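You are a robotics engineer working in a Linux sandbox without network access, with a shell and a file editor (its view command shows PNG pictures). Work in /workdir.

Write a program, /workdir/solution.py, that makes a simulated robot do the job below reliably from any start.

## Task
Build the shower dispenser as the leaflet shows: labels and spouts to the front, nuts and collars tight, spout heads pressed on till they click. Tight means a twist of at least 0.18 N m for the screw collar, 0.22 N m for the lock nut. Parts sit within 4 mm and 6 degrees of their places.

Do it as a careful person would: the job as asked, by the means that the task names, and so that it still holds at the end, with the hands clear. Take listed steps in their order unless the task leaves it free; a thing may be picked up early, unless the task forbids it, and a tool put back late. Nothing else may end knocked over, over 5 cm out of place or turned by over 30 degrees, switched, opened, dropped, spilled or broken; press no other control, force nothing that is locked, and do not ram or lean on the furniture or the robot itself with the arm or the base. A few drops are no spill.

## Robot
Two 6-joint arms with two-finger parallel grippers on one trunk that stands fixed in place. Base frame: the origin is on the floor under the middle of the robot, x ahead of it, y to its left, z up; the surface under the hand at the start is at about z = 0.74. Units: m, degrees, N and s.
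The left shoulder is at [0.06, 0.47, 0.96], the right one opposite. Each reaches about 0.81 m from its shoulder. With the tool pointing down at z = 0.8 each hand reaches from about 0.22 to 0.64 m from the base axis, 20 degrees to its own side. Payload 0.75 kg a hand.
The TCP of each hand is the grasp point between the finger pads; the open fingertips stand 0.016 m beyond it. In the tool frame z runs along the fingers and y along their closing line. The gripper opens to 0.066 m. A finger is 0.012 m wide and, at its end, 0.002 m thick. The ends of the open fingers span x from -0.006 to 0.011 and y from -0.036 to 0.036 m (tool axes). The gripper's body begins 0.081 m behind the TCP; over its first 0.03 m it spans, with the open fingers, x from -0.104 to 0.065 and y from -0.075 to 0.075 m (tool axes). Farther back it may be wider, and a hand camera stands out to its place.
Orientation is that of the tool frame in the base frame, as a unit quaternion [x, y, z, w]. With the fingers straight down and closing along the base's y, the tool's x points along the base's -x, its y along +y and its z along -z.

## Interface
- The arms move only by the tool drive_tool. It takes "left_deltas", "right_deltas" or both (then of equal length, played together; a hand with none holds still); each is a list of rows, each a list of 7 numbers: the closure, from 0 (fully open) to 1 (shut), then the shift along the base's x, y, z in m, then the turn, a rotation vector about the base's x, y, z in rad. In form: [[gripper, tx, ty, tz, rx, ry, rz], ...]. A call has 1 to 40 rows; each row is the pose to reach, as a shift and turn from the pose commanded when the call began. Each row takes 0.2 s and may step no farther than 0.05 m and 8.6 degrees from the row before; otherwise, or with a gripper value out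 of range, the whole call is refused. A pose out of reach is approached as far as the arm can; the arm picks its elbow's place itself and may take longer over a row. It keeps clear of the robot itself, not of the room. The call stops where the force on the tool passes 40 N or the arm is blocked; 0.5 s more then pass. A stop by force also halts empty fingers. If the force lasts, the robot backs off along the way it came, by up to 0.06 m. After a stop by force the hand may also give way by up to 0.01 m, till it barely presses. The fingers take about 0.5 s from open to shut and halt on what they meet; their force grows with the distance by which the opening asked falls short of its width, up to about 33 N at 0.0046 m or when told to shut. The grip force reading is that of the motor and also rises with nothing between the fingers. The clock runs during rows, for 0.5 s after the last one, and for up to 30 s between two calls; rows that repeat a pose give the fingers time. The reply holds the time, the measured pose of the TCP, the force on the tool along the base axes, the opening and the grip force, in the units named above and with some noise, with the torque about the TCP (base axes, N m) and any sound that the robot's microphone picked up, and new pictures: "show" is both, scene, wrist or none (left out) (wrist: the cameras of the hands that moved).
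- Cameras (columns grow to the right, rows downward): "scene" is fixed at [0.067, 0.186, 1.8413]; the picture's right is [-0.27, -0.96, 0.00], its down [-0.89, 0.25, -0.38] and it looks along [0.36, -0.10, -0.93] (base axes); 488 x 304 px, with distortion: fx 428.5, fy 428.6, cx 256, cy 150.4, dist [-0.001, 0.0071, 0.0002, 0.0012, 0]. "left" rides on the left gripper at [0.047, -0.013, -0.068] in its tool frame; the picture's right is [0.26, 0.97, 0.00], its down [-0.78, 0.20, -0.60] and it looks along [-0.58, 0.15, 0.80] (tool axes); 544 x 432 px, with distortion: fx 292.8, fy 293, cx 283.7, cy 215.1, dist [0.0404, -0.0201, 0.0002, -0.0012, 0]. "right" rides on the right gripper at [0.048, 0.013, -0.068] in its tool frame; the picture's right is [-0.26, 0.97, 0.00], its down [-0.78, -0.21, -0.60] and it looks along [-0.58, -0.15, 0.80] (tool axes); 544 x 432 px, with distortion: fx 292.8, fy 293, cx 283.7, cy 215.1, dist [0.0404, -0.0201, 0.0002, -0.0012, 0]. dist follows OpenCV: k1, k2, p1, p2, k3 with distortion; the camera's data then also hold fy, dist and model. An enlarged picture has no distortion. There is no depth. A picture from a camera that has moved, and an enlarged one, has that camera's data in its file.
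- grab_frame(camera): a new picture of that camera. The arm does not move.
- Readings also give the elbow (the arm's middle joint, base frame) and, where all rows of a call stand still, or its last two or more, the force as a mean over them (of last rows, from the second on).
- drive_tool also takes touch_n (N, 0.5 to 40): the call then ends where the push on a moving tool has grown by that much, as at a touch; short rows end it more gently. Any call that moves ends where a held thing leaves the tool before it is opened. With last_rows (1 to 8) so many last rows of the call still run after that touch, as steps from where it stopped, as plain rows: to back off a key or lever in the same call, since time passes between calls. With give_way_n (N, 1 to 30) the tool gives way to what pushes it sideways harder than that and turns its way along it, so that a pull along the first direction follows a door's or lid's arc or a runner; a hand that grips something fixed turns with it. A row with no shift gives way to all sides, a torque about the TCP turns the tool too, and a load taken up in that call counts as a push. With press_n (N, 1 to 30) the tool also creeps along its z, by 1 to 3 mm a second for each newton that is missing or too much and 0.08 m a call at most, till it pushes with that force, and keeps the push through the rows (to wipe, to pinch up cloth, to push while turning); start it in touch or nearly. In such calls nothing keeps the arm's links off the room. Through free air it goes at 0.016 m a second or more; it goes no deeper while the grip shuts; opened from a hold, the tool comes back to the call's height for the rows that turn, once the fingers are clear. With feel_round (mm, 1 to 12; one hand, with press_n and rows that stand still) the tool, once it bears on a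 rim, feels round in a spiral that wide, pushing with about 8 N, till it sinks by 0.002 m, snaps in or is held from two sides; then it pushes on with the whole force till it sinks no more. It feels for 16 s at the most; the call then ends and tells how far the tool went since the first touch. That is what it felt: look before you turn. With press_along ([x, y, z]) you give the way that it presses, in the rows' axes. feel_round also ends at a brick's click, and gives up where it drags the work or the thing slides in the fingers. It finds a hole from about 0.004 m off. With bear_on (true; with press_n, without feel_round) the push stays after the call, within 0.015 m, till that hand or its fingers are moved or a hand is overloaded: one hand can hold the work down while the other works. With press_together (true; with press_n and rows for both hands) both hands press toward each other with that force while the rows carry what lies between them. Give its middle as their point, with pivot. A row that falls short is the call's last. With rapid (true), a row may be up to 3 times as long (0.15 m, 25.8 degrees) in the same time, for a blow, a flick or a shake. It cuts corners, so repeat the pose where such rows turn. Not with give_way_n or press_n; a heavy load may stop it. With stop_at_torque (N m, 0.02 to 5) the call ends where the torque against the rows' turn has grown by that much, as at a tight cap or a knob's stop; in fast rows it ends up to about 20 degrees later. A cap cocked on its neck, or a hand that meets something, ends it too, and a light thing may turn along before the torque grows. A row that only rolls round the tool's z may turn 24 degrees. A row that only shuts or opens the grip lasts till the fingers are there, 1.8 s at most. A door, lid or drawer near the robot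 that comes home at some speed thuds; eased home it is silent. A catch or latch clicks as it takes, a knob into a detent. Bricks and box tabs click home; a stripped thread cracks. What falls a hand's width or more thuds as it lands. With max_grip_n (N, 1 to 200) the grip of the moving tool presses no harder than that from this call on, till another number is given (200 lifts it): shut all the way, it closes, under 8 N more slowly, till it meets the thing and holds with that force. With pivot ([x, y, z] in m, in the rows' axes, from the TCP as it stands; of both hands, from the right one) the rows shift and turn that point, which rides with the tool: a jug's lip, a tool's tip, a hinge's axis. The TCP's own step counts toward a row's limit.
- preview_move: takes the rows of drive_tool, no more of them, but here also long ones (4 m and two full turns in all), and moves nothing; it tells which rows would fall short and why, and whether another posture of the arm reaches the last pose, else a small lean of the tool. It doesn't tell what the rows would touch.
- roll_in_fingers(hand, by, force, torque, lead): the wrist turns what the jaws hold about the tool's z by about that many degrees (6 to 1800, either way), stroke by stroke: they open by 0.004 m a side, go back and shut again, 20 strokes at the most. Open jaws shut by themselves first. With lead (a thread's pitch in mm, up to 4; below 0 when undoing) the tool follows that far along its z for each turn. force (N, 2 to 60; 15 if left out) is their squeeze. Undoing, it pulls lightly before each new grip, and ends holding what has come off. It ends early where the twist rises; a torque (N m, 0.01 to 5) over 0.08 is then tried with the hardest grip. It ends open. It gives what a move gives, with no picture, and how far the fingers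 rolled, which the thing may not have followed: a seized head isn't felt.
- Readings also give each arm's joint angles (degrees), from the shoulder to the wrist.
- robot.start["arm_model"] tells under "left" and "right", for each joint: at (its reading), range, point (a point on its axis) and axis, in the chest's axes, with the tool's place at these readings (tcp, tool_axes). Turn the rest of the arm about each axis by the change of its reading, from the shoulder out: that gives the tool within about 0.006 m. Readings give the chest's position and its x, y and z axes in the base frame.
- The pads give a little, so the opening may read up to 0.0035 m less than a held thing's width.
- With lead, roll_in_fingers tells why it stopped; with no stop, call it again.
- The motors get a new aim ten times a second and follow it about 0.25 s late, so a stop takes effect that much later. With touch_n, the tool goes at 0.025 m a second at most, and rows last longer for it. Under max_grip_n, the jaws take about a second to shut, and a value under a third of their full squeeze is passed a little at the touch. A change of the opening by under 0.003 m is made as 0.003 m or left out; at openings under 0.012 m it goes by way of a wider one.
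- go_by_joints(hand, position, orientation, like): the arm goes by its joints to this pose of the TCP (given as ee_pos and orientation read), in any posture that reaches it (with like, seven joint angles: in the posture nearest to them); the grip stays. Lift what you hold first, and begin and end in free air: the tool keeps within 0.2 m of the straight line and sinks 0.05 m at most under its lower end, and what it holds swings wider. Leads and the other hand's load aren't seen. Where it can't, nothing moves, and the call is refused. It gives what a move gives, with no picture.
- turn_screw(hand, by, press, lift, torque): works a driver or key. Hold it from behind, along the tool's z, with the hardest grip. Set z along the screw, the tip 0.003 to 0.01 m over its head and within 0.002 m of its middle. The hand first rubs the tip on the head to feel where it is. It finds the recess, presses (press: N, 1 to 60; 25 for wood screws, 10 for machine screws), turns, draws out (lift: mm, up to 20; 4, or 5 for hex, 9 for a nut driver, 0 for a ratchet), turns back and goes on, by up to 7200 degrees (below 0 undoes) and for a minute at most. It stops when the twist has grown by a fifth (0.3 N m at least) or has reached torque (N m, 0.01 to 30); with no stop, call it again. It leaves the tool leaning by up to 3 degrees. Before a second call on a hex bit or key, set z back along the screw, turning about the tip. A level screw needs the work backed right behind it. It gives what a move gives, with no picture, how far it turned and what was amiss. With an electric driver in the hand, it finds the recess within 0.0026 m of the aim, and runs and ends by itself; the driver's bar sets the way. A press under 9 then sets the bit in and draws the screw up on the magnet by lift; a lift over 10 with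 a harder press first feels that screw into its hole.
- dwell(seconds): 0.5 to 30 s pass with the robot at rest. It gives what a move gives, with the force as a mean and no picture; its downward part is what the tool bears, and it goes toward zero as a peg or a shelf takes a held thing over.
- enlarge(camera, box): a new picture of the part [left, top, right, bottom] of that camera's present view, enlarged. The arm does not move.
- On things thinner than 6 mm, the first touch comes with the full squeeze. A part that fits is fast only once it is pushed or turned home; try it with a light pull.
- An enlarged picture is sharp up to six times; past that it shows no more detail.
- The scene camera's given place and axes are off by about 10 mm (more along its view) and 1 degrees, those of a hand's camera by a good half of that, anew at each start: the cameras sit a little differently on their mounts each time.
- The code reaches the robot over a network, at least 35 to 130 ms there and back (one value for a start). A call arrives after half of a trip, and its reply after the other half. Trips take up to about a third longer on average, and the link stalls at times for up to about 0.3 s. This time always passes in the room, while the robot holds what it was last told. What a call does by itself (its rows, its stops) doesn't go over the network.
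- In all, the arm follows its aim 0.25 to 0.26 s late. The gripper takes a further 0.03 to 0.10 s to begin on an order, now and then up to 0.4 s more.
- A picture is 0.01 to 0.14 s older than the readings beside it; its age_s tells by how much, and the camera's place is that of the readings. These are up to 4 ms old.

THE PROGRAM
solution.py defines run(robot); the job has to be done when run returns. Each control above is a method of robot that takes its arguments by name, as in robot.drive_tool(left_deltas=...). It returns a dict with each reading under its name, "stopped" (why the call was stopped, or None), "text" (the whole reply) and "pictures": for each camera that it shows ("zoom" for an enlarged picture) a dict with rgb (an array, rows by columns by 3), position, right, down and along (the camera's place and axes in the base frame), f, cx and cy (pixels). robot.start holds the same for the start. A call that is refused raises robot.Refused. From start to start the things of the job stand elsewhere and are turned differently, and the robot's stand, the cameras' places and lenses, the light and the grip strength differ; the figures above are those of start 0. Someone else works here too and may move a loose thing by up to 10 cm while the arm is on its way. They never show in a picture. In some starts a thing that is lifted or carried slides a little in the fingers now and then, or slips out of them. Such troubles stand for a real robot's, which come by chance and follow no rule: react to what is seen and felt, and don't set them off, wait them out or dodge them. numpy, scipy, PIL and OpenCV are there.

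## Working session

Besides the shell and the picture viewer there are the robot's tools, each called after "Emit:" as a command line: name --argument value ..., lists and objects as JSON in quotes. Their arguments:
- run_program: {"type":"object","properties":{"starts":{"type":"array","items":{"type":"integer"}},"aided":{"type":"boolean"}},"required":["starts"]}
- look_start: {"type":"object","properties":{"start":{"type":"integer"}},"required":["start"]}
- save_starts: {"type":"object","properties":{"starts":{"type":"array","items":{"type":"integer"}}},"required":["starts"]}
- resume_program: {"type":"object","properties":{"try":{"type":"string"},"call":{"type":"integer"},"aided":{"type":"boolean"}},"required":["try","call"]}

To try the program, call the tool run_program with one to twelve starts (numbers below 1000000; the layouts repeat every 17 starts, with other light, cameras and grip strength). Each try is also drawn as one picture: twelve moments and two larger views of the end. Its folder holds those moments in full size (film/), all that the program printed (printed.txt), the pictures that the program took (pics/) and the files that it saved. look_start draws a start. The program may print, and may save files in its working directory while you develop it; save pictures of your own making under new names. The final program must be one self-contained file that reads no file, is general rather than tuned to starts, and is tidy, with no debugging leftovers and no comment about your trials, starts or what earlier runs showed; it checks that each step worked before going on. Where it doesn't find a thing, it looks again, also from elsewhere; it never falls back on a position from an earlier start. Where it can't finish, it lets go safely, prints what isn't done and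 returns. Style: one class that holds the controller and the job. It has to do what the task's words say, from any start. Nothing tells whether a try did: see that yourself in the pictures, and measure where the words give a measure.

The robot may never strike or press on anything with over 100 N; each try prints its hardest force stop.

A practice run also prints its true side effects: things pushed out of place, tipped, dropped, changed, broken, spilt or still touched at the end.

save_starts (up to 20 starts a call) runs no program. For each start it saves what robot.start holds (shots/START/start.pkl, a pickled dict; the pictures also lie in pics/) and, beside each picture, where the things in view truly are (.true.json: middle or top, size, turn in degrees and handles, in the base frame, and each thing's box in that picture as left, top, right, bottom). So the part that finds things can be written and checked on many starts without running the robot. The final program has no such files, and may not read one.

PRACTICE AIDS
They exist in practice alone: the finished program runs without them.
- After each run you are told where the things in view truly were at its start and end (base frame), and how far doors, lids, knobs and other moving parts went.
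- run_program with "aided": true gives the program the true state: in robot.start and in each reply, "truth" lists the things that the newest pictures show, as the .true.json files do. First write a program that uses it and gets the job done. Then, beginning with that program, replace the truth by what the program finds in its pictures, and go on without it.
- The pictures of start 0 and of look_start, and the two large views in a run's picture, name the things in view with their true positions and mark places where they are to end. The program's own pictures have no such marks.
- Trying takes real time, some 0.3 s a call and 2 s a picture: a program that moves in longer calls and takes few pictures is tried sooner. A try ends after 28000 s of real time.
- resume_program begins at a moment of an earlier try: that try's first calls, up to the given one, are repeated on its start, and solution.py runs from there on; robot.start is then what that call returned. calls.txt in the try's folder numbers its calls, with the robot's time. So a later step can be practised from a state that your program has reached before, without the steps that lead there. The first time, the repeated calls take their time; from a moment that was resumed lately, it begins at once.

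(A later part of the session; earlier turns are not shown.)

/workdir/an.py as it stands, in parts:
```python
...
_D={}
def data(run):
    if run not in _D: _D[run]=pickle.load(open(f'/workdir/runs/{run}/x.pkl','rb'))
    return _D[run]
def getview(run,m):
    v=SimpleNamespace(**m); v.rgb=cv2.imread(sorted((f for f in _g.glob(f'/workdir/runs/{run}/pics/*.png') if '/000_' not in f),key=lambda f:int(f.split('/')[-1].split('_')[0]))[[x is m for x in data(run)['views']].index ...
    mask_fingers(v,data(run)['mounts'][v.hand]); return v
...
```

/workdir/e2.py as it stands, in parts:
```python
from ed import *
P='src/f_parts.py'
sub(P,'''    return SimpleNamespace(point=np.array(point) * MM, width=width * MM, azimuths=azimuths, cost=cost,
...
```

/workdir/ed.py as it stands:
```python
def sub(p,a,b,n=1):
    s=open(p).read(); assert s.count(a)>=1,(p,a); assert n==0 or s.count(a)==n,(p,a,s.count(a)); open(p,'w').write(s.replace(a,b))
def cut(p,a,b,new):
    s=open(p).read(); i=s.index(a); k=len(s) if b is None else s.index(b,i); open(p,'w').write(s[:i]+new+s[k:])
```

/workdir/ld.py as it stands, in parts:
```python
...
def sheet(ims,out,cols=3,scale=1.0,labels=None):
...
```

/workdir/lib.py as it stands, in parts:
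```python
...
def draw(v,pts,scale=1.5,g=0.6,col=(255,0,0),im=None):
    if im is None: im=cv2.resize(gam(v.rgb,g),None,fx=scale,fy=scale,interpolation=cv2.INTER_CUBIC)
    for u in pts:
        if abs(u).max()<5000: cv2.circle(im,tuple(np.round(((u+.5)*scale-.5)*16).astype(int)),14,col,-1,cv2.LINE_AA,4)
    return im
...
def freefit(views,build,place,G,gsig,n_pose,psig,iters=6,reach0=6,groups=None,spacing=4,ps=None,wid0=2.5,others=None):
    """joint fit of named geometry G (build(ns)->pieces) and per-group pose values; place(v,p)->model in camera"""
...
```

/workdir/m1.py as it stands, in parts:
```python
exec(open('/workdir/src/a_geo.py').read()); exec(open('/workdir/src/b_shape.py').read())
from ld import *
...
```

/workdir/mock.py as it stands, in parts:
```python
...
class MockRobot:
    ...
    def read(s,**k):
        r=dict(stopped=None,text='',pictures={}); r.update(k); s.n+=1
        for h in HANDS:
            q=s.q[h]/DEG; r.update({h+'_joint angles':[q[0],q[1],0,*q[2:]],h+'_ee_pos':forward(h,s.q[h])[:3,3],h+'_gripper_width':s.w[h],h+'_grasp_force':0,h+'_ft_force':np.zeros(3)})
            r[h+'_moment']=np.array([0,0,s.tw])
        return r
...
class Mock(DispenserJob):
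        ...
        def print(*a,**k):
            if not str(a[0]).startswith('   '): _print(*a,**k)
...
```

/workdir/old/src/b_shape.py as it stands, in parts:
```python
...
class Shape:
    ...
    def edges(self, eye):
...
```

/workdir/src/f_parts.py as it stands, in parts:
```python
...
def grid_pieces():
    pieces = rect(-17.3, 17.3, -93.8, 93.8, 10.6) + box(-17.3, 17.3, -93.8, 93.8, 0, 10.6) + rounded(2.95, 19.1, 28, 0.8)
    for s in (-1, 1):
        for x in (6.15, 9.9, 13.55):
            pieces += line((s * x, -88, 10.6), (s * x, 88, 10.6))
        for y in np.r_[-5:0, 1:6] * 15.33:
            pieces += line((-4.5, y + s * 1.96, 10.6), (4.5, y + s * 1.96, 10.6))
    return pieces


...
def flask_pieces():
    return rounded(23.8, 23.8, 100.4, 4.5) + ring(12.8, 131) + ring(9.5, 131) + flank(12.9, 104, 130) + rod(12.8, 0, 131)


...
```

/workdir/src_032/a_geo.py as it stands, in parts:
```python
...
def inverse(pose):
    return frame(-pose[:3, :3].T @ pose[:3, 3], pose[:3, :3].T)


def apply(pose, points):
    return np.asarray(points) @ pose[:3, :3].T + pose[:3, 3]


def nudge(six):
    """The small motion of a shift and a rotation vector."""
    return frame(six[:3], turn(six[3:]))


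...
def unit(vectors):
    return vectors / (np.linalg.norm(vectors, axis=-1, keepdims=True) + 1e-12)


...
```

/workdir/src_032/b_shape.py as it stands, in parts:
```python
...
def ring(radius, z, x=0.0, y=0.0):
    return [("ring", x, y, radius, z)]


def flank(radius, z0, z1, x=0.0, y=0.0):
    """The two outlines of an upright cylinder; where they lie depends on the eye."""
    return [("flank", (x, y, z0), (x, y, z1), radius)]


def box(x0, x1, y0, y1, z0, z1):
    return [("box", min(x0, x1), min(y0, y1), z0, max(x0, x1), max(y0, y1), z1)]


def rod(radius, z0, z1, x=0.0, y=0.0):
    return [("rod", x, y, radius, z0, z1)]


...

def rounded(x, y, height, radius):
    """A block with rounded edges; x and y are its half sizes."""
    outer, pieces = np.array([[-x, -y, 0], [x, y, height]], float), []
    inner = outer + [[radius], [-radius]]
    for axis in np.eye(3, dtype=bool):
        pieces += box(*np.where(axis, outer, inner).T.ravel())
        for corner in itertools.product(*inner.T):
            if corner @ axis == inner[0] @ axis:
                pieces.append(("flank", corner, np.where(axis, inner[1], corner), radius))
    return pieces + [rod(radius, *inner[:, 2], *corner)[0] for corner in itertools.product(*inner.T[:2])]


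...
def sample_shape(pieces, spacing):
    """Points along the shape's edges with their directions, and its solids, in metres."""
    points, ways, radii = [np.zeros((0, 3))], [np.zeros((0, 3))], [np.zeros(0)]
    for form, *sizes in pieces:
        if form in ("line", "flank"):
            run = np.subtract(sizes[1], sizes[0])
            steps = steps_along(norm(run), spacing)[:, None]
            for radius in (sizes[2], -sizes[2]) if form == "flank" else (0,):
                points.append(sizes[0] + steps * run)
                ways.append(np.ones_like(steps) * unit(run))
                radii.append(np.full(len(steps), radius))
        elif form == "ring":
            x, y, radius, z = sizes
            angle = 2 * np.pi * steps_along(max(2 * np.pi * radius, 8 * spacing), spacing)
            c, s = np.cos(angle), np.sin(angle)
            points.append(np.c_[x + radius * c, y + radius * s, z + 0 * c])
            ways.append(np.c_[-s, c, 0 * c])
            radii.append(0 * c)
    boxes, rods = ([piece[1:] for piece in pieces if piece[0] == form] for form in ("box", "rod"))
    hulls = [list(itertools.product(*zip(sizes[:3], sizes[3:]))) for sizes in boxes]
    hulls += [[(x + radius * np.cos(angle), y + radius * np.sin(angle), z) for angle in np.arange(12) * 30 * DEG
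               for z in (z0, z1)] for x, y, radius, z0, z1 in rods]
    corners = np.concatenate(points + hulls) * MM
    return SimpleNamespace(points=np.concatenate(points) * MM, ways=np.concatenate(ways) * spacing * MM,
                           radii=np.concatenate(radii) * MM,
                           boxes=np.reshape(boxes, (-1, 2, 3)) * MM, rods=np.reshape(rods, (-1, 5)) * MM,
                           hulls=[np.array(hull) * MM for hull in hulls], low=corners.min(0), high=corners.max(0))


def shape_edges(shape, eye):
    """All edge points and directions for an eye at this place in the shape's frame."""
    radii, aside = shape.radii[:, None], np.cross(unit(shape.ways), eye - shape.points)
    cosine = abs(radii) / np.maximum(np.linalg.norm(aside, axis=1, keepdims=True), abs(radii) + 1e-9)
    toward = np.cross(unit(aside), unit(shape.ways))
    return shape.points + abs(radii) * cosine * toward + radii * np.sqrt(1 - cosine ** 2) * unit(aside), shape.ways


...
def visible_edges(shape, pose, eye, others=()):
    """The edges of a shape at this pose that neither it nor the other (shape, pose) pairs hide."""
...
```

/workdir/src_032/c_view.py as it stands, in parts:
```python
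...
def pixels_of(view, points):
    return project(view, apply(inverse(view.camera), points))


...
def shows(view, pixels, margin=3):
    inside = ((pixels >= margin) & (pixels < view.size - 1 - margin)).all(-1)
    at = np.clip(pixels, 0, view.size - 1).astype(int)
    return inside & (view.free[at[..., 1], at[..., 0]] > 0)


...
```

View /workdir/v/a.png

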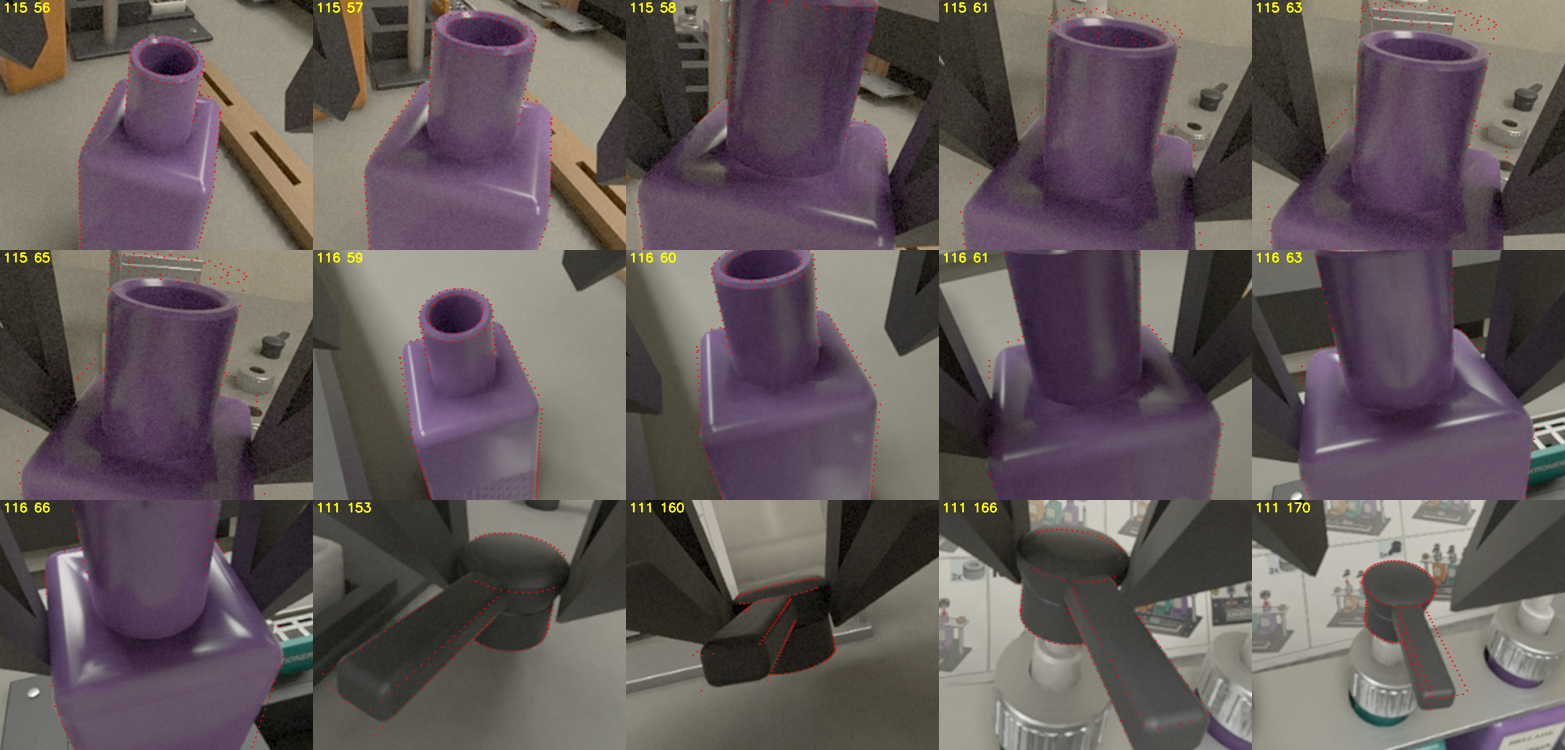

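```bash
cd /workdir && cat > e3.py <<'E'
from ed import *
P='src/b_shape.py'
sub(P,'''def box(x0,''','''def lens(radius, height, z):
    """The outline of a flattened ball, with half its height and the level of its middle."""
    return [("lens", radius, height, z)]


def box(x0,''')
sub(P,'''def rounded(x, y, height, radius):
    """A block with rounded edges; x and y are its half sizes."""
    outer, pieces = np.array([[-x, -y, 0], [x, y, height]], float), []
''','''def rounded(x0, x1, y0, y1, z0, z1, radius):
    """A block with rounded edges."""
    outer, pieces = np.array([[x0, y0, z0], [x1, y1, z1]], float), []
''')
sub(P,'''    boxes, rods = ([piece[1:] for piece in pieces if piece[0] == form] for form in ("box", "rod"))
''','''    boxes, rods, lenses = ([piece[1:] for piece in pieces if piece[0] == form] for form in ("box", "rod", "lens"))
''')
sub(P,'''radii=np.concatenate(radii) * MM,
''','''radii=np.concatenate(radii) * MM, lenses=np.reshape(lenses, (-1, 3)) * MM,
''')
sub(P,'''    return shape.points + abs(radii) * cosine * toward + radii * np.sqrt(1 - cosine ** 2) * unit(aside), shape.ways
''','''    points, ways = shape.points + abs(radii) * cosine * toward + radii * np.sqrt(1 - cosine ** 2) * unit(aside), shape.ways
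    for radius, height, z in shape.lenses:
        scale, angle = np.array([radius, radius, height]), np.linspace(0, 2 * np.pi, 48, endpoint=False)[:, None]
        sight = (eye - z * UP) / scale
        across = unit(np.cross(sight, (1e-3, 0, 1)))
        circle = np.sqrt(max(1 - 1 / (sight @ sight), 0)) * (np.cos(angle) * across + np.sin(angle) * np.cross(unit(sight), across))
        rim = (circle + sight / (sight @ sight)) * scale + z * UP
        points, ways = np.r_[points, rim], np.r_[ways, (np.roll(rim, -1, 0) - np.roll(rim, 1, 0)) / 2]
    return points, ways
''')
P='src/f_parts.py'
sub(P,'rounded(2.95, 19.1, 28, 0.8)','rounded(-2.95, 2.95, -19.1, 19.1, 0, 28, 0.8)')
sub(P,'rounded(23.8, 23.8, 100.4, 4.5)','rounded(-23.8, 23.8, -23.8, 23.8, 0, 100.4, 4.5)')
E
python3 e3.py; cat > t54.py <<'E'
exec(open('/workdir/an.py').read().split("if __name__")[0])
def collect(name,runs,per,test=lambda f,v:True):
    V=[]
    for run in runs:
        k=0
        for m in data(run)['views']:
            F=[f for f in m.get('fits',[]) if name in f[1]]
            if F and k<per and test(F[0],m): v=getview(run,m); v.P=F[0][3]; v.fit=F[0]; V.append(v); k+=1
        _D.clear()
    return V
def show(V,ps,S,n=15,w=135,k=2):
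    L=[]
    for v,p in list(zip(V,ps))[::max(1,len(V)//n)][:n]:
        P=v.P@nudge(p); px=pixels_of(v,apply(P,visible_edges(S,P,v.camera[:3,3])[0])); px=px[shows(v,px)]; im=draw(v,px,k,.5); h=int(w*.8); c=np.clip(px.mean(0),(w,h),(544-w,432-h)).astype(int)
        L.append(im[(c[1]-h)*k:(c[1]+h)*k,(c[0]-w)*k:(c[0]+w)*k][::-1,::-1].copy())
    sheet(L,'v/a.png',5,310/(2*w*k))
RUNS=['037_start%d'%s for s in (108,109,110,111,112,114,116)]
if __name__=='__main__':
    V=collect('head',RUNS,9,lambda f,m:f[4] is None); print(len(V))
    def build(g):
        return lens(g.r,g.c,g.z)+rod(g.r-2,g.z-2,g.z+2)+ring(g.r0,g.z0)+flank(g.r0,1,8.5)+rod(g.r0,0,g.z)+rounded(-g.L,-12,-g.w,g.w,g.s0,g.s1,g.sr)+box(-14,0,-g.w,g.w,g.s0,g.s1)
    G=dict(r=13.5,c=4,z=17.5,r0=11.4,z0=.3,L=46,w=5,s0=13,s1=19,sr=2)
    g,ps,S=freefit(V,build,lambda v,p:inverse(v.camera)@v.P@nudge(p),G,{'*':1.5},6,np.r_[2e-3,2e-3,.5e-3,.003,.003,.04],iters=9,spacing=1.5,wid0=3)
    show(V,ps,S,w=80,k=3)
E
python3 t54.py
```

```text
63
share 0.5041436271593113
r=13.61, c=5.12, z=17.94, r0=11.48, z0=0.49, L=46.37, w=5.11, s0=12.69, s1=19.94, sr=3.60
```

View /workdir/v/a.png

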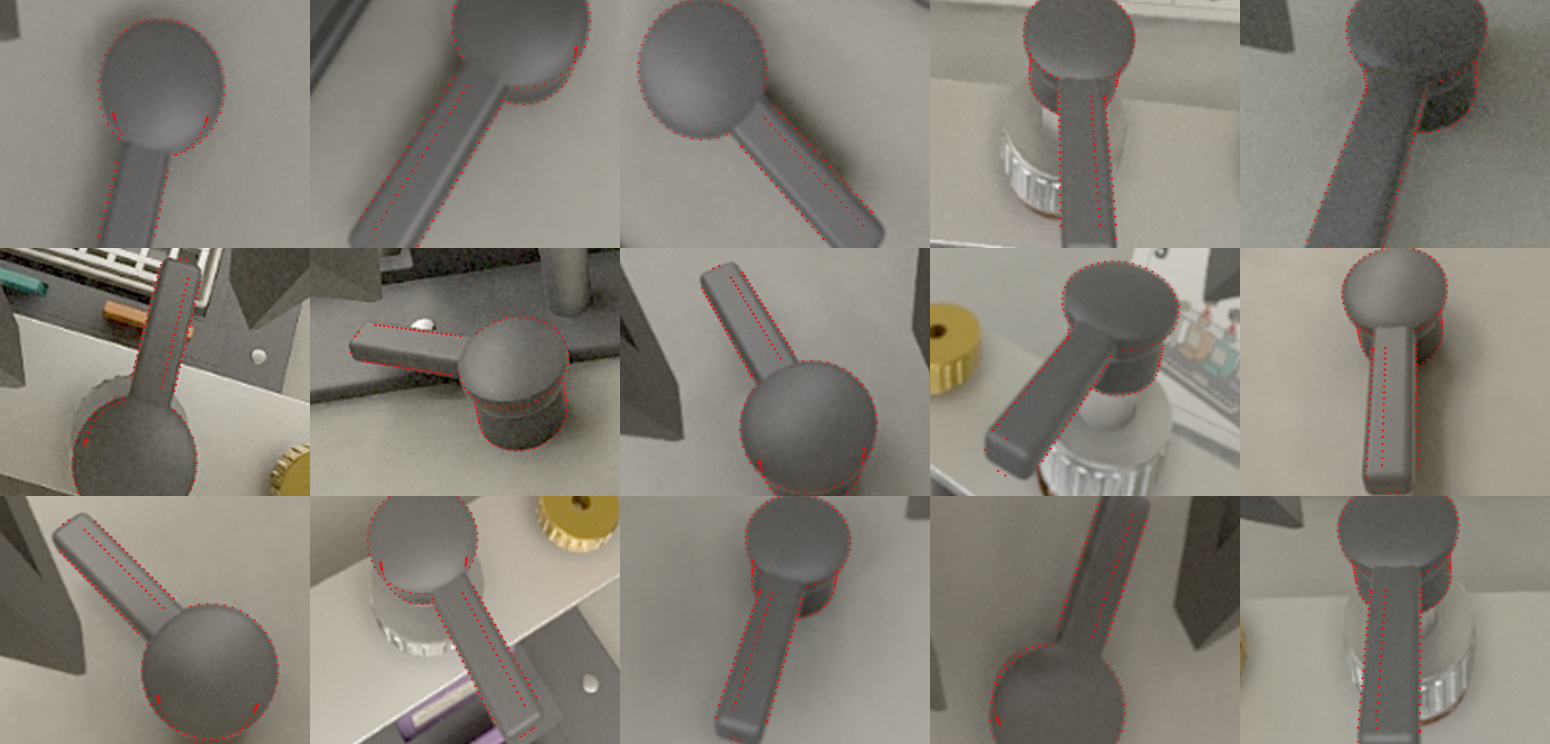

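```bash
cd /workdir; wc -l src/*; cat src/a_geo.py src/b_shape.py src/c_view.py
```

```text
   99 src/a_geo.py
  131 src/b_shape.py
  152 src/c_view.py
   50 src/d_finger.py
  110 src/e_arm.py
  197 src/f_parts.py
   75 src/f_room.py
  155 src/g_find.py
  261 src/h_ctrl.py
  203 src/i_move.py
  157 src/j_work.py
   79 src/k_screw.py
   81 src/l_stock.py
  125 src/m_job.py
 1875 total
"""Build the shower dispenser of the leaflet with two soft arms and their hand cameras."""

import itertools
from types import SimpleNamespace

import cv2
import numpy as np

MM = 1e-3
DEG = np.pi / 180
UP = np.array([0.0, 0.0, 1.0])
TABLE = 0.74
HANDS = ("left", "right")
FULL_OPENING = 0.066


# ---------------------------------------------------------------- rigid motions

def turn(vector):
    return cv2.Rodrigues(np.asarray(vector, float))[0]


def turn_y(angle):
    c, s = np.cos(angle), np.sin(angle)
    return np.array([[c, 0, s], [0, 1, 0], [-s, 0, c]])


def turn_z(angle):
    c, s = np.cos(angle), np.sin(angle)
    return np.array([[c, -s, 0], [s, c, 0], [0, 0, 1]])


def rotvec(matrix):
    sine = np.array([matrix[2, 1] - matrix[1, 2], matrix[0, 2] - matrix[2, 0], matrix[1, 0] - matrix[0, 1]]) / 2
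    angle = np.arctan2(norm(sine), (np.trace(matrix[:3, :3]) - 1) / 2)
    if angle > 3:
        return cv2.Rodrigues(np.ascontiguousarray(matrix[:3, :3]))[0].ravel()
    return sine / np.sinc(angle / np.pi)


def frame(place=(0, 0, 0), axes=None):
    pose = np.eye(4)
    pose[:3, 3] = place
    if axes is not None:
        pose[:3, :3] = axes
    return pose


def flat(x, y, yaw=0.0, z=TABLE):
    return frame((x, y, z), turn_z(yaw))


def inverse(pose):
    return frame(-pose[:3, :3].T @ pose[:3, 3], pose[:3, :3].T)


def apply(pose, points):
    return np.asarray(points) @ pose[:3, :3].T + pose[:3, 3]


def nudge(six):
    """The small motion of a shift and a rotation vector."""
    return frame(six[:3], turn(six[3:]))


def gap(first, second):
    """The motion from one pose to another, in the first one's axes."""
    step = inverse(first) @ second
    return np.r_[step[:3, 3], rotvec(step)]


def carry_over(pose):
    """The matrix that takes a small motion in this pose's frame into the frame that the pose is given in."""
    axes = pose[:3, :3]
    return np.block([[axes, np.cross(pose[:3, 3], axes.T).T], [np.zeros((3, 3)), axes]])


def shifted(pose, shift):
    return frame(pose[:3, 3] + shift, pose[:3, :3])


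def yaw_of(pose):
    return np.arctan2(pose[1, 0], pose[0, 0])


def tilt_of(pose):
    return np.arccos(np.clip(pose[2, 2], -1, 1))


def wrap(angle, period=2 * np.pi):
    return (angle + period / 2) % period - period / 2


def unit(vectors):
    return vectors / (np.linalg.norm(vectors, axis=-1, keepdims=True) + 1e-12)


def norm(vector):
    return float(np.linalg.norm(vector))
# ---------------------------------------------------------------- shapes
# A shape is a list of pieces in millimetres: edges that a body shows and solids that hide edges.

def line(start, end):
    return [("line", start, end)]


def rect(x0, x1, y0, y1, z, corner=0.0):
    return ([("line", (x, y0 + corner, z), (x, y1 - corner, z)) for x in (x0, x1)]
            + [("line", (x0 + corner, y, z), (x1 - corner, y, z)) for y in (y0, y1)])


def ring(radius, z, x=0.0, y=0.0):
    return [("ring", x, y, radius, z)]


def flank(radius, z0, z1, x=0.0, y=0.0):
    """The two outlines of an upright cylinder; where they lie depends on the eye."""
    return [("flank", (x, y, z0), (x, y, z1), radius)]


def lens(radius, height, z):
    """The outline of a flattened ball, with half its height and the level of its middle."""
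    return [("lens", radius, height, z)]


def box(x0, x1, y0, y1, z0, z1):
    return [("box", min(x0, x1), min(y0, y1), z0, max(x0, x1), max(y0, y1), z1)]


def rod(radius, z0, z1, x=0.0, y=0.0):
    return [("rod", x, y, radius, z0, z1)]


def drum(radius, z0, z1, x=0.0, y=0.0):
    return ring(radius, z0, x, y) + ring(radius, z1, x, y) + flank(radius, z0, z1, x, y) + rod(radius, z0, z1, x, y)


def rounded(x0, x1, y0, y1, z0, z1, radius):
    """A block with rounded edges."""
    outer, pieces = np.array([[x0, y0, z0], [x1, y1, z1]], float), []
    inner = outer + [[radius], [-radius]]
    for axis in np.eye(3, dtype=bool):
        pieces += box(*np.where(axis, outer, inner).T.ravel())
        for corner in itertools.product(*inner.T):
            if corner @ axis == inner[0] @ axis:
                pieces.append(("flank", corner, np.where(axis, inner[1], corner), radius))
    return pieces + [rod(radius, *inner[:, 2], *corner)[0] for corner in itertools.product(*inner.T[:2])]


def steps_along(length, spacing):
    count = max(2, round(length / spacing))
    return (np.arange(count) + 0.5) / count


def sample_shape(pieces, spacing):
    """Points along the shape's edges with their directions, and its solids, in metres."""
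    points, ways, radii = [np.zeros((0, 3))], [np.zeros((0, 3))], [np.zeros(0)]
    for form, *sizes in pieces:
        if form in ("line", "flank"):
            run = np.subtract(sizes[1], sizes[0])
            steps = steps_along(norm(run), spacing)[:, None]
            for radius in (sizes[2], -sizes[2]) if form == "flank" else (0,):
                points.append(sizes[0] + steps * run)
                ways.append(np.ones_like(steps) * unit(run))
                radii.append(np.full(len(steps), radius))
        elif form == "ring":
            x, y, radius, z = sizes
            angle = 2 * np.pi * steps_along(max(2 * np.pi * radius, 8 * spacing), spacing)
            c, s = np.cos(angle), np.sin(angle)
            points.append(np.c_[x + radius * c, y + radius * s, z + 0 * c])
            ways.append(np.c_[-s, c, 0 * c])
            radii.append(0 * c)
    boxes, rods, lenses = ([piece[1:] for piece in pieces if piece[0] == form] for form in ("box", "rod", "lens"))
    hulls = [list(itertools.product(*zip(sizes[:3], sizes[3:]))) for sizes in boxes]
    hulls += [[(x + radius * np.cos(angle), y + radius * np.sin(angle), z) for angle in np.arange(12) * 30 * DEG
               for z in (z0, z1)] for x, y, radius, z0, z1 in rods]
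    corners = np.concatenate(points + hulls) * MM
    return SimpleNamespace(points=np.concatenate(points) * MM, ways=np.concatenate(ways) * spacing * MM,
                           radii=np.concatenate(radii) * MM, lenses=np.reshape(lenses, (-1, 3)) * MM,
                           boxes=np.reshape(boxes, (-1, 2, 3)) * MM, rods=np.reshape(rods, (-1, 5)) * MM,
                           hulls=[np.array(hull) * MM for hull in hulls], low=corners.min(0), high=corners.max(0))


def shape_edges(shape, eye):
    """All edge points and directions for an eye at this place in the shape's frame."""
    radii, aside = shape.radii[:, None], np.cross(unit(shape.ways), eye - shape.points)
    cosine = abs(radii) / np.maximum(np.linalg.norm(aside, axis=1, keepdims=True), abs(radii) + 1e-9)
    toward = np.cross(unit(aside), unit(shape.ways))
    points, ways = shape.points + abs(radii) * cosine * toward + radii * np.sqrt(1 - cosine ** 2) * unit(aside), shape.ways
    for radius, height, z in shape.lenses:
        scale, angle = np.array([radius, radius, height]), np.linspace(0, 2 * np.pi, 48, endpoint=False)[:, None]
        sight = (eye - z * UP) / scale
        across = unit(np.cross(sight, (1e-3, 0, 1)))
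        circle = np.sqrt(max(1 - 1 / (sight @ sight), 0)) * (np.cos(angle) * across + np.sin(angle) * np.cross(unit(sight), across))
        rim = (circle + sight / (sight @ sight)) * scale + z * UP
        points, ways = np.r_[points, rim], np.r_[ways, (np.roll(rim, -1, 0) - np.roll(rim, 1, 0)) / 2]
    return points, ways


def hidden_by(shape, points, eye, grow=-0.3 * MM):
    """Which points the shape's solids hide from the eye."""
    rays = eye - points
    rays[np.abs(rays) < 1e-9] = 1e-9
    hidden = np.zeros(len(points), bool)
    for low, high in shape.boxes:
        a, b = (low - grow - points) / rays, (high + grow - points) / rays
        enter, leave = np.minimum(a, b).max(1), np.maximum(a, b).min(1)
        hidden |= (enter < leave) & (leave > 0) & (enter < 1)
    square = (rays[:, :2] ** 2).sum(1)
    for x, y, radius, z0, z1 in shape.rods:
        off = points[:, :2] - (x, y)
        nearest = -(off * rays[:, :2]).sum(1) / square
        half = nearest ** 2 - ((off ** 2).sum(1) - (radius + grow) ** 2) / square
        root = np.sqrt(np.maximum(half, 0))
        a, b = (z0 - grow - points[:, 2]) / rays[:, 2], (z1 + grow - points[:, 2]) / rays[:, 2]
        enter = np.maximum(nearest - root, np.minimum(a, b))
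        leave = np.minimum(nearest + root, np.maximum(a, b))
        hidden |= (half > 0) & (enter < leave) & (leave > 0) & (enter < 1)
    return hidden


def visible_edges(shape, pose, eye, others=()):
    """The edges of a shape at this pose that neither it nor the other (shape, pose) pairs hide."""
    own_eye = apply(inverse(pose), eye)
    points, ways = shape_edges(shape, own_eye)
    keep = ~hidden_by(shape, points, own_eye)
    for other, other_pose in others:
        back = inverse(other_pose)
        keep &= ~hidden_by(other, apply(back @ pose, points), apply(back, eye), grow=1.0 * MM)
    return points[keep], ways[keep]
# ---------------------------------------------------------------- pictures and edge fitting

def make_view(picture, hand, joints, opening):
    """One picture of a hand camera, with the readings taken beside it."""
    rgb = picture["rgb"]
    return SimpleNamespace(
        hand=hand, joints=joints, opening=opening, rgb=rgb, size=np.array(rgb.shape[1::-1]),
        focal=np.array([picture["f"], picture.get("fy", picture["f"])]),
        middle=np.array([picture["cx"], picture["cy"]]), lens=np.array(picture.get("dist", np.zeros(5)), float),
        free=np.ones(rgb.shape[:2], np.uint8), camera=None, blurred={})


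def project(view, points):
    """Pixels of points given in the camera's frame."""
    xy = np.clip(points[..., :2] / np.maximum(points[..., 2:], 1e-4), -1.6, 1.6)
    k1, k2, p1, p2 = view.lens[:4]
    x, y = xy[..., 0], xy[..., 1]
    r2 = np.minimum(x * x + y * y, 1.8)
    scale = 1 + k1 * r2 + k2 * r2 * r2
    bent = np.stack([x * scale + 2 * p1 * x * y + p2 * (r2 + 2 * x * x),
                     y * scale + 2 * p2 * x * y + p1 * (r2 + 2 * y * y)], -1)
    return bent * view.focal + view.middle


def pixels_of(view, points):
    return project(view, apply(inverse(view.camera), points))


def on_level(view, pixels, height):
    """Where the pixels' rays meet a level plane."""
    pixels, eye = np.asarray(pixels, float), view.camera[:3, 3]
    rays = np.concatenate([(pixels - view.middle) / view.focal, np.ones_like(pixels[..., :1])], -1)
    for _ in range(3):
        rays[..., :2] += (pixels - project(view, rays)) / view.focal
    rays = rays @ view.camera[:3, :3].T
    return eye + rays * ((height - eye[2]) / np.minimum(rays[..., 2:], -1e-3))


def shows(view, pixels, margin=3):
    inside = ((pixels >= margin) & (pixels < view.size - 1 - margin)).all(-1)
    at = np.clip(pixels, 0, view.size - 1).astype(int)
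    return inside & (view.free[at[..., 1], at[..., 0]] > 0)


def colours(view, pixels, blur=0.7):
    if blur not in view.blurred:
        view.blurred[blur] = cv2.GaussianBlur(view.rgb.astype(np.float32), (0, 0), blur)
    rows = pixels.reshape(-1, pixels.shape[-2], 2).astype(np.float32)
    found = cv2.remap(view.blurred[blur], rows, None, cv2.INTER_LINEAR, borderMode=cv2.BORDER_REPLICATE)
    return found.reshape(*pixels.shape[:-1], 3)


def edge_peaks(view, pixels, ways, normals, reach):
    """Where edges cross each normal within reach: offsets in pixels and strengths from 0 to 1."""
    step = 1.0 if reach > 10 else 0.5
    across = np.arange(-reach - 3, reach + 3.1, step)
    length = np.clip(np.linalg.norm(ways, axis=1), 2, 14)[:, None, None, None]
    along = np.linspace(-0.5, 0.5, 7)[None, :, None, None] * length * unit(ways)[:, None, None]
    centres = pixels[:, None] + across[None, :, None] * normals[:, None]
    band = colours(view, centres[:, None] + along).mean(1)
    span = round(1 / step)
    slope = np.zeros_like(band)
    slope[:, span:-span] = band[:, 2 * span:] - band[:, :-2 * span]
    grey = slope.mean(2)
    size = np.sqrt(grey ** 2 + 0.7 * (slope - grey[..., None]).var(2))
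    level = cv2.blur(band.mean(2), (8 * span + 1, 1))
    contrast = size / (1.5 + 0.018 * level)
    left, here, right = size[:, :-2], size[:, 1:-1], size[:, 2:]
    peak = (here >= left) & (here > right) & shows(view, centres[:, 1:-1], 1)
    strength = np.where(peak, contrast[:, 1:-1] ** 2 / (1 + contrast[:, 1:-1] ** 2), 0)
    strength *= 0.7 + 0.3 * np.tanh(contrast[:, 1:-1] / 5)
    offset = across[1:-1] + step * np.clip(0.5 * (left - right) / (left - 2 * here + right - 1e-6), -0.5, 0.5)
    best = np.argsort(-strength, 1)[:, :3 + reach // 5]
    return np.take_along_axis(offset, best, 1), np.take_along_axis(strength, best, 1)


def gather_edges(sights, values, covariance, least_reach):
    """Edge peaks beside every visible model edge, and how the edges move with the values.

    A sight is a view with a function that takes the values and gives the visible edge points and
    their directions in the model's frame, and one that gives the model's pose in the camera.
    """
    slopes, offsets, strengths = [], [], []
    tiny = 1e-5
    for view, edges, place in sights:
        points, ways = edges(values)
        pose = place(values)
        local = apply(pose, points)
        pixels = project(view, local)
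        keep = shows(view, pixels) & (local[:, 2] > 0.015)
        if keep.sum() < 3:
            continue
        points, ways, pixels = points[keep], ways[keep], pixels[keep]
        runs = project(view, apply(pose, points + ways / 2)) - project(view, apply(pose, points - ways / 2))
        normals = unit(runs[:, ::-1] * (1, -1))
        slope = np.stack([((project(view, apply(place(values + tiny * way), points)) - pixels) * normals).sum(1)
                          for way in np.eye(len(values))], 1) / tiny
        spread = np.sqrt(np.einsum("ij,jk,ik->i", slope, covariance, slope))
        reach = int(np.clip(2.8 * np.percentile(spread, 90), least_reach, 70))
        offset, strength = edge_peaks(view, pixels, runs, normals, reach)
        pad = ((0, 0), (0, 17 - offset.shape[1]))
        slopes.append(slope)
        offsets.append(np.pad(offset, pad))
        strengths.append(np.pad(strength, pad))
    if not slopes:
        return None
    offsets, strengths = np.concatenate(offsets), np.concatenate(strengths)
    used = max(1, int((strengths > 0).any(0).sum()))
    return np.concatenate(slopes), offsets[:, :used].astype(np.float32), strengths[:, :used].astype(np.float32)


def settle(slopes, offsets, strengths, steps, pull, prior, width):
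    """Move each guess to the edge peaks within about width pixels; gives the guesses and their scores."""
    for _ in range(3):
        miss = offsets[None] - (steps @ slopes.T).astype(np.float32)[..., None]
        vote = strengths[None] / (1 + (miss / width) ** 2) ** 2
        best = vote.argmax(2)[..., None]
        vote, miss = np.take_along_axis(vote, best, 2)[..., 0], np.take_along_axis(miss, best, 2)[..., 0]
        weight = vote / (2 * width ** 2)
        information = (slopes.T[None] * weight[:, None]) @ slopes
        push = (weight * miss) @ slopes - (steps - pull) @ prior
        steps = steps + np.linalg.solve(information + prior, push[..., None])[..., 0]
    scores = vote.sum(1) - 0.5 * np.einsum("ij,jk,ik->i", steps - pull, prior, steps - pull)
    return steps, scores, information, vote


def fit_edges(sights, covariance, guesses=60):
    """The values, zero beforehand with this covariance, that lay the model's edges on the pictures'."""
    covariance = np.asarray(covariance, float)
    if covariance.ndim == 1:
        covariance = np.diag(covariance ** 2)
    prior, size = np.linalg.inv(covariance), len(covariance)
    values = np.zeros(size)
    found = gather_edges(sights, values, covariance, 5)
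    if found is None:
        return SimpleNamespace(values=values, information=prior * 0, share=0.0, count=0)
    few = [part[::max(1, len(part) // 250)] for part in found]
    spread = np.sqrt(np.einsum("ij,jk,ik->i", few[0], covariance, few[0])).mean()
    steps = np.random.default_rng(0).multivariate_normal(values, 1.3 * covariance, guesses)
    steps[0] = 0
    width = np.clip(spread / 3, 1.5, 6)
    for share in (1, 0.6, 0.35):
        steps, scores, _, _ = settle(*few, steps, values, prior, max(1.5, share * width))
        steps = steps[np.argsort(-scores)[:max(1, len(steps) // 3)]]
    values = steps[0]
    for width in (2.0, 1.0):
        found = gather_edges(sights, values, covariance * 0, 6)
        if found is None:
            return SimpleNamespace(values=values, information=prior * 0, share=0.0, count=0)
        step, _, information, vote = settle(*found, np.zeros((1, size)), -values, prior, width)
        values = values + step[0]
    return SimpleNamespace(values=values, information=information[0], share=float(vote.mean()), count=vote.shape[1])
```

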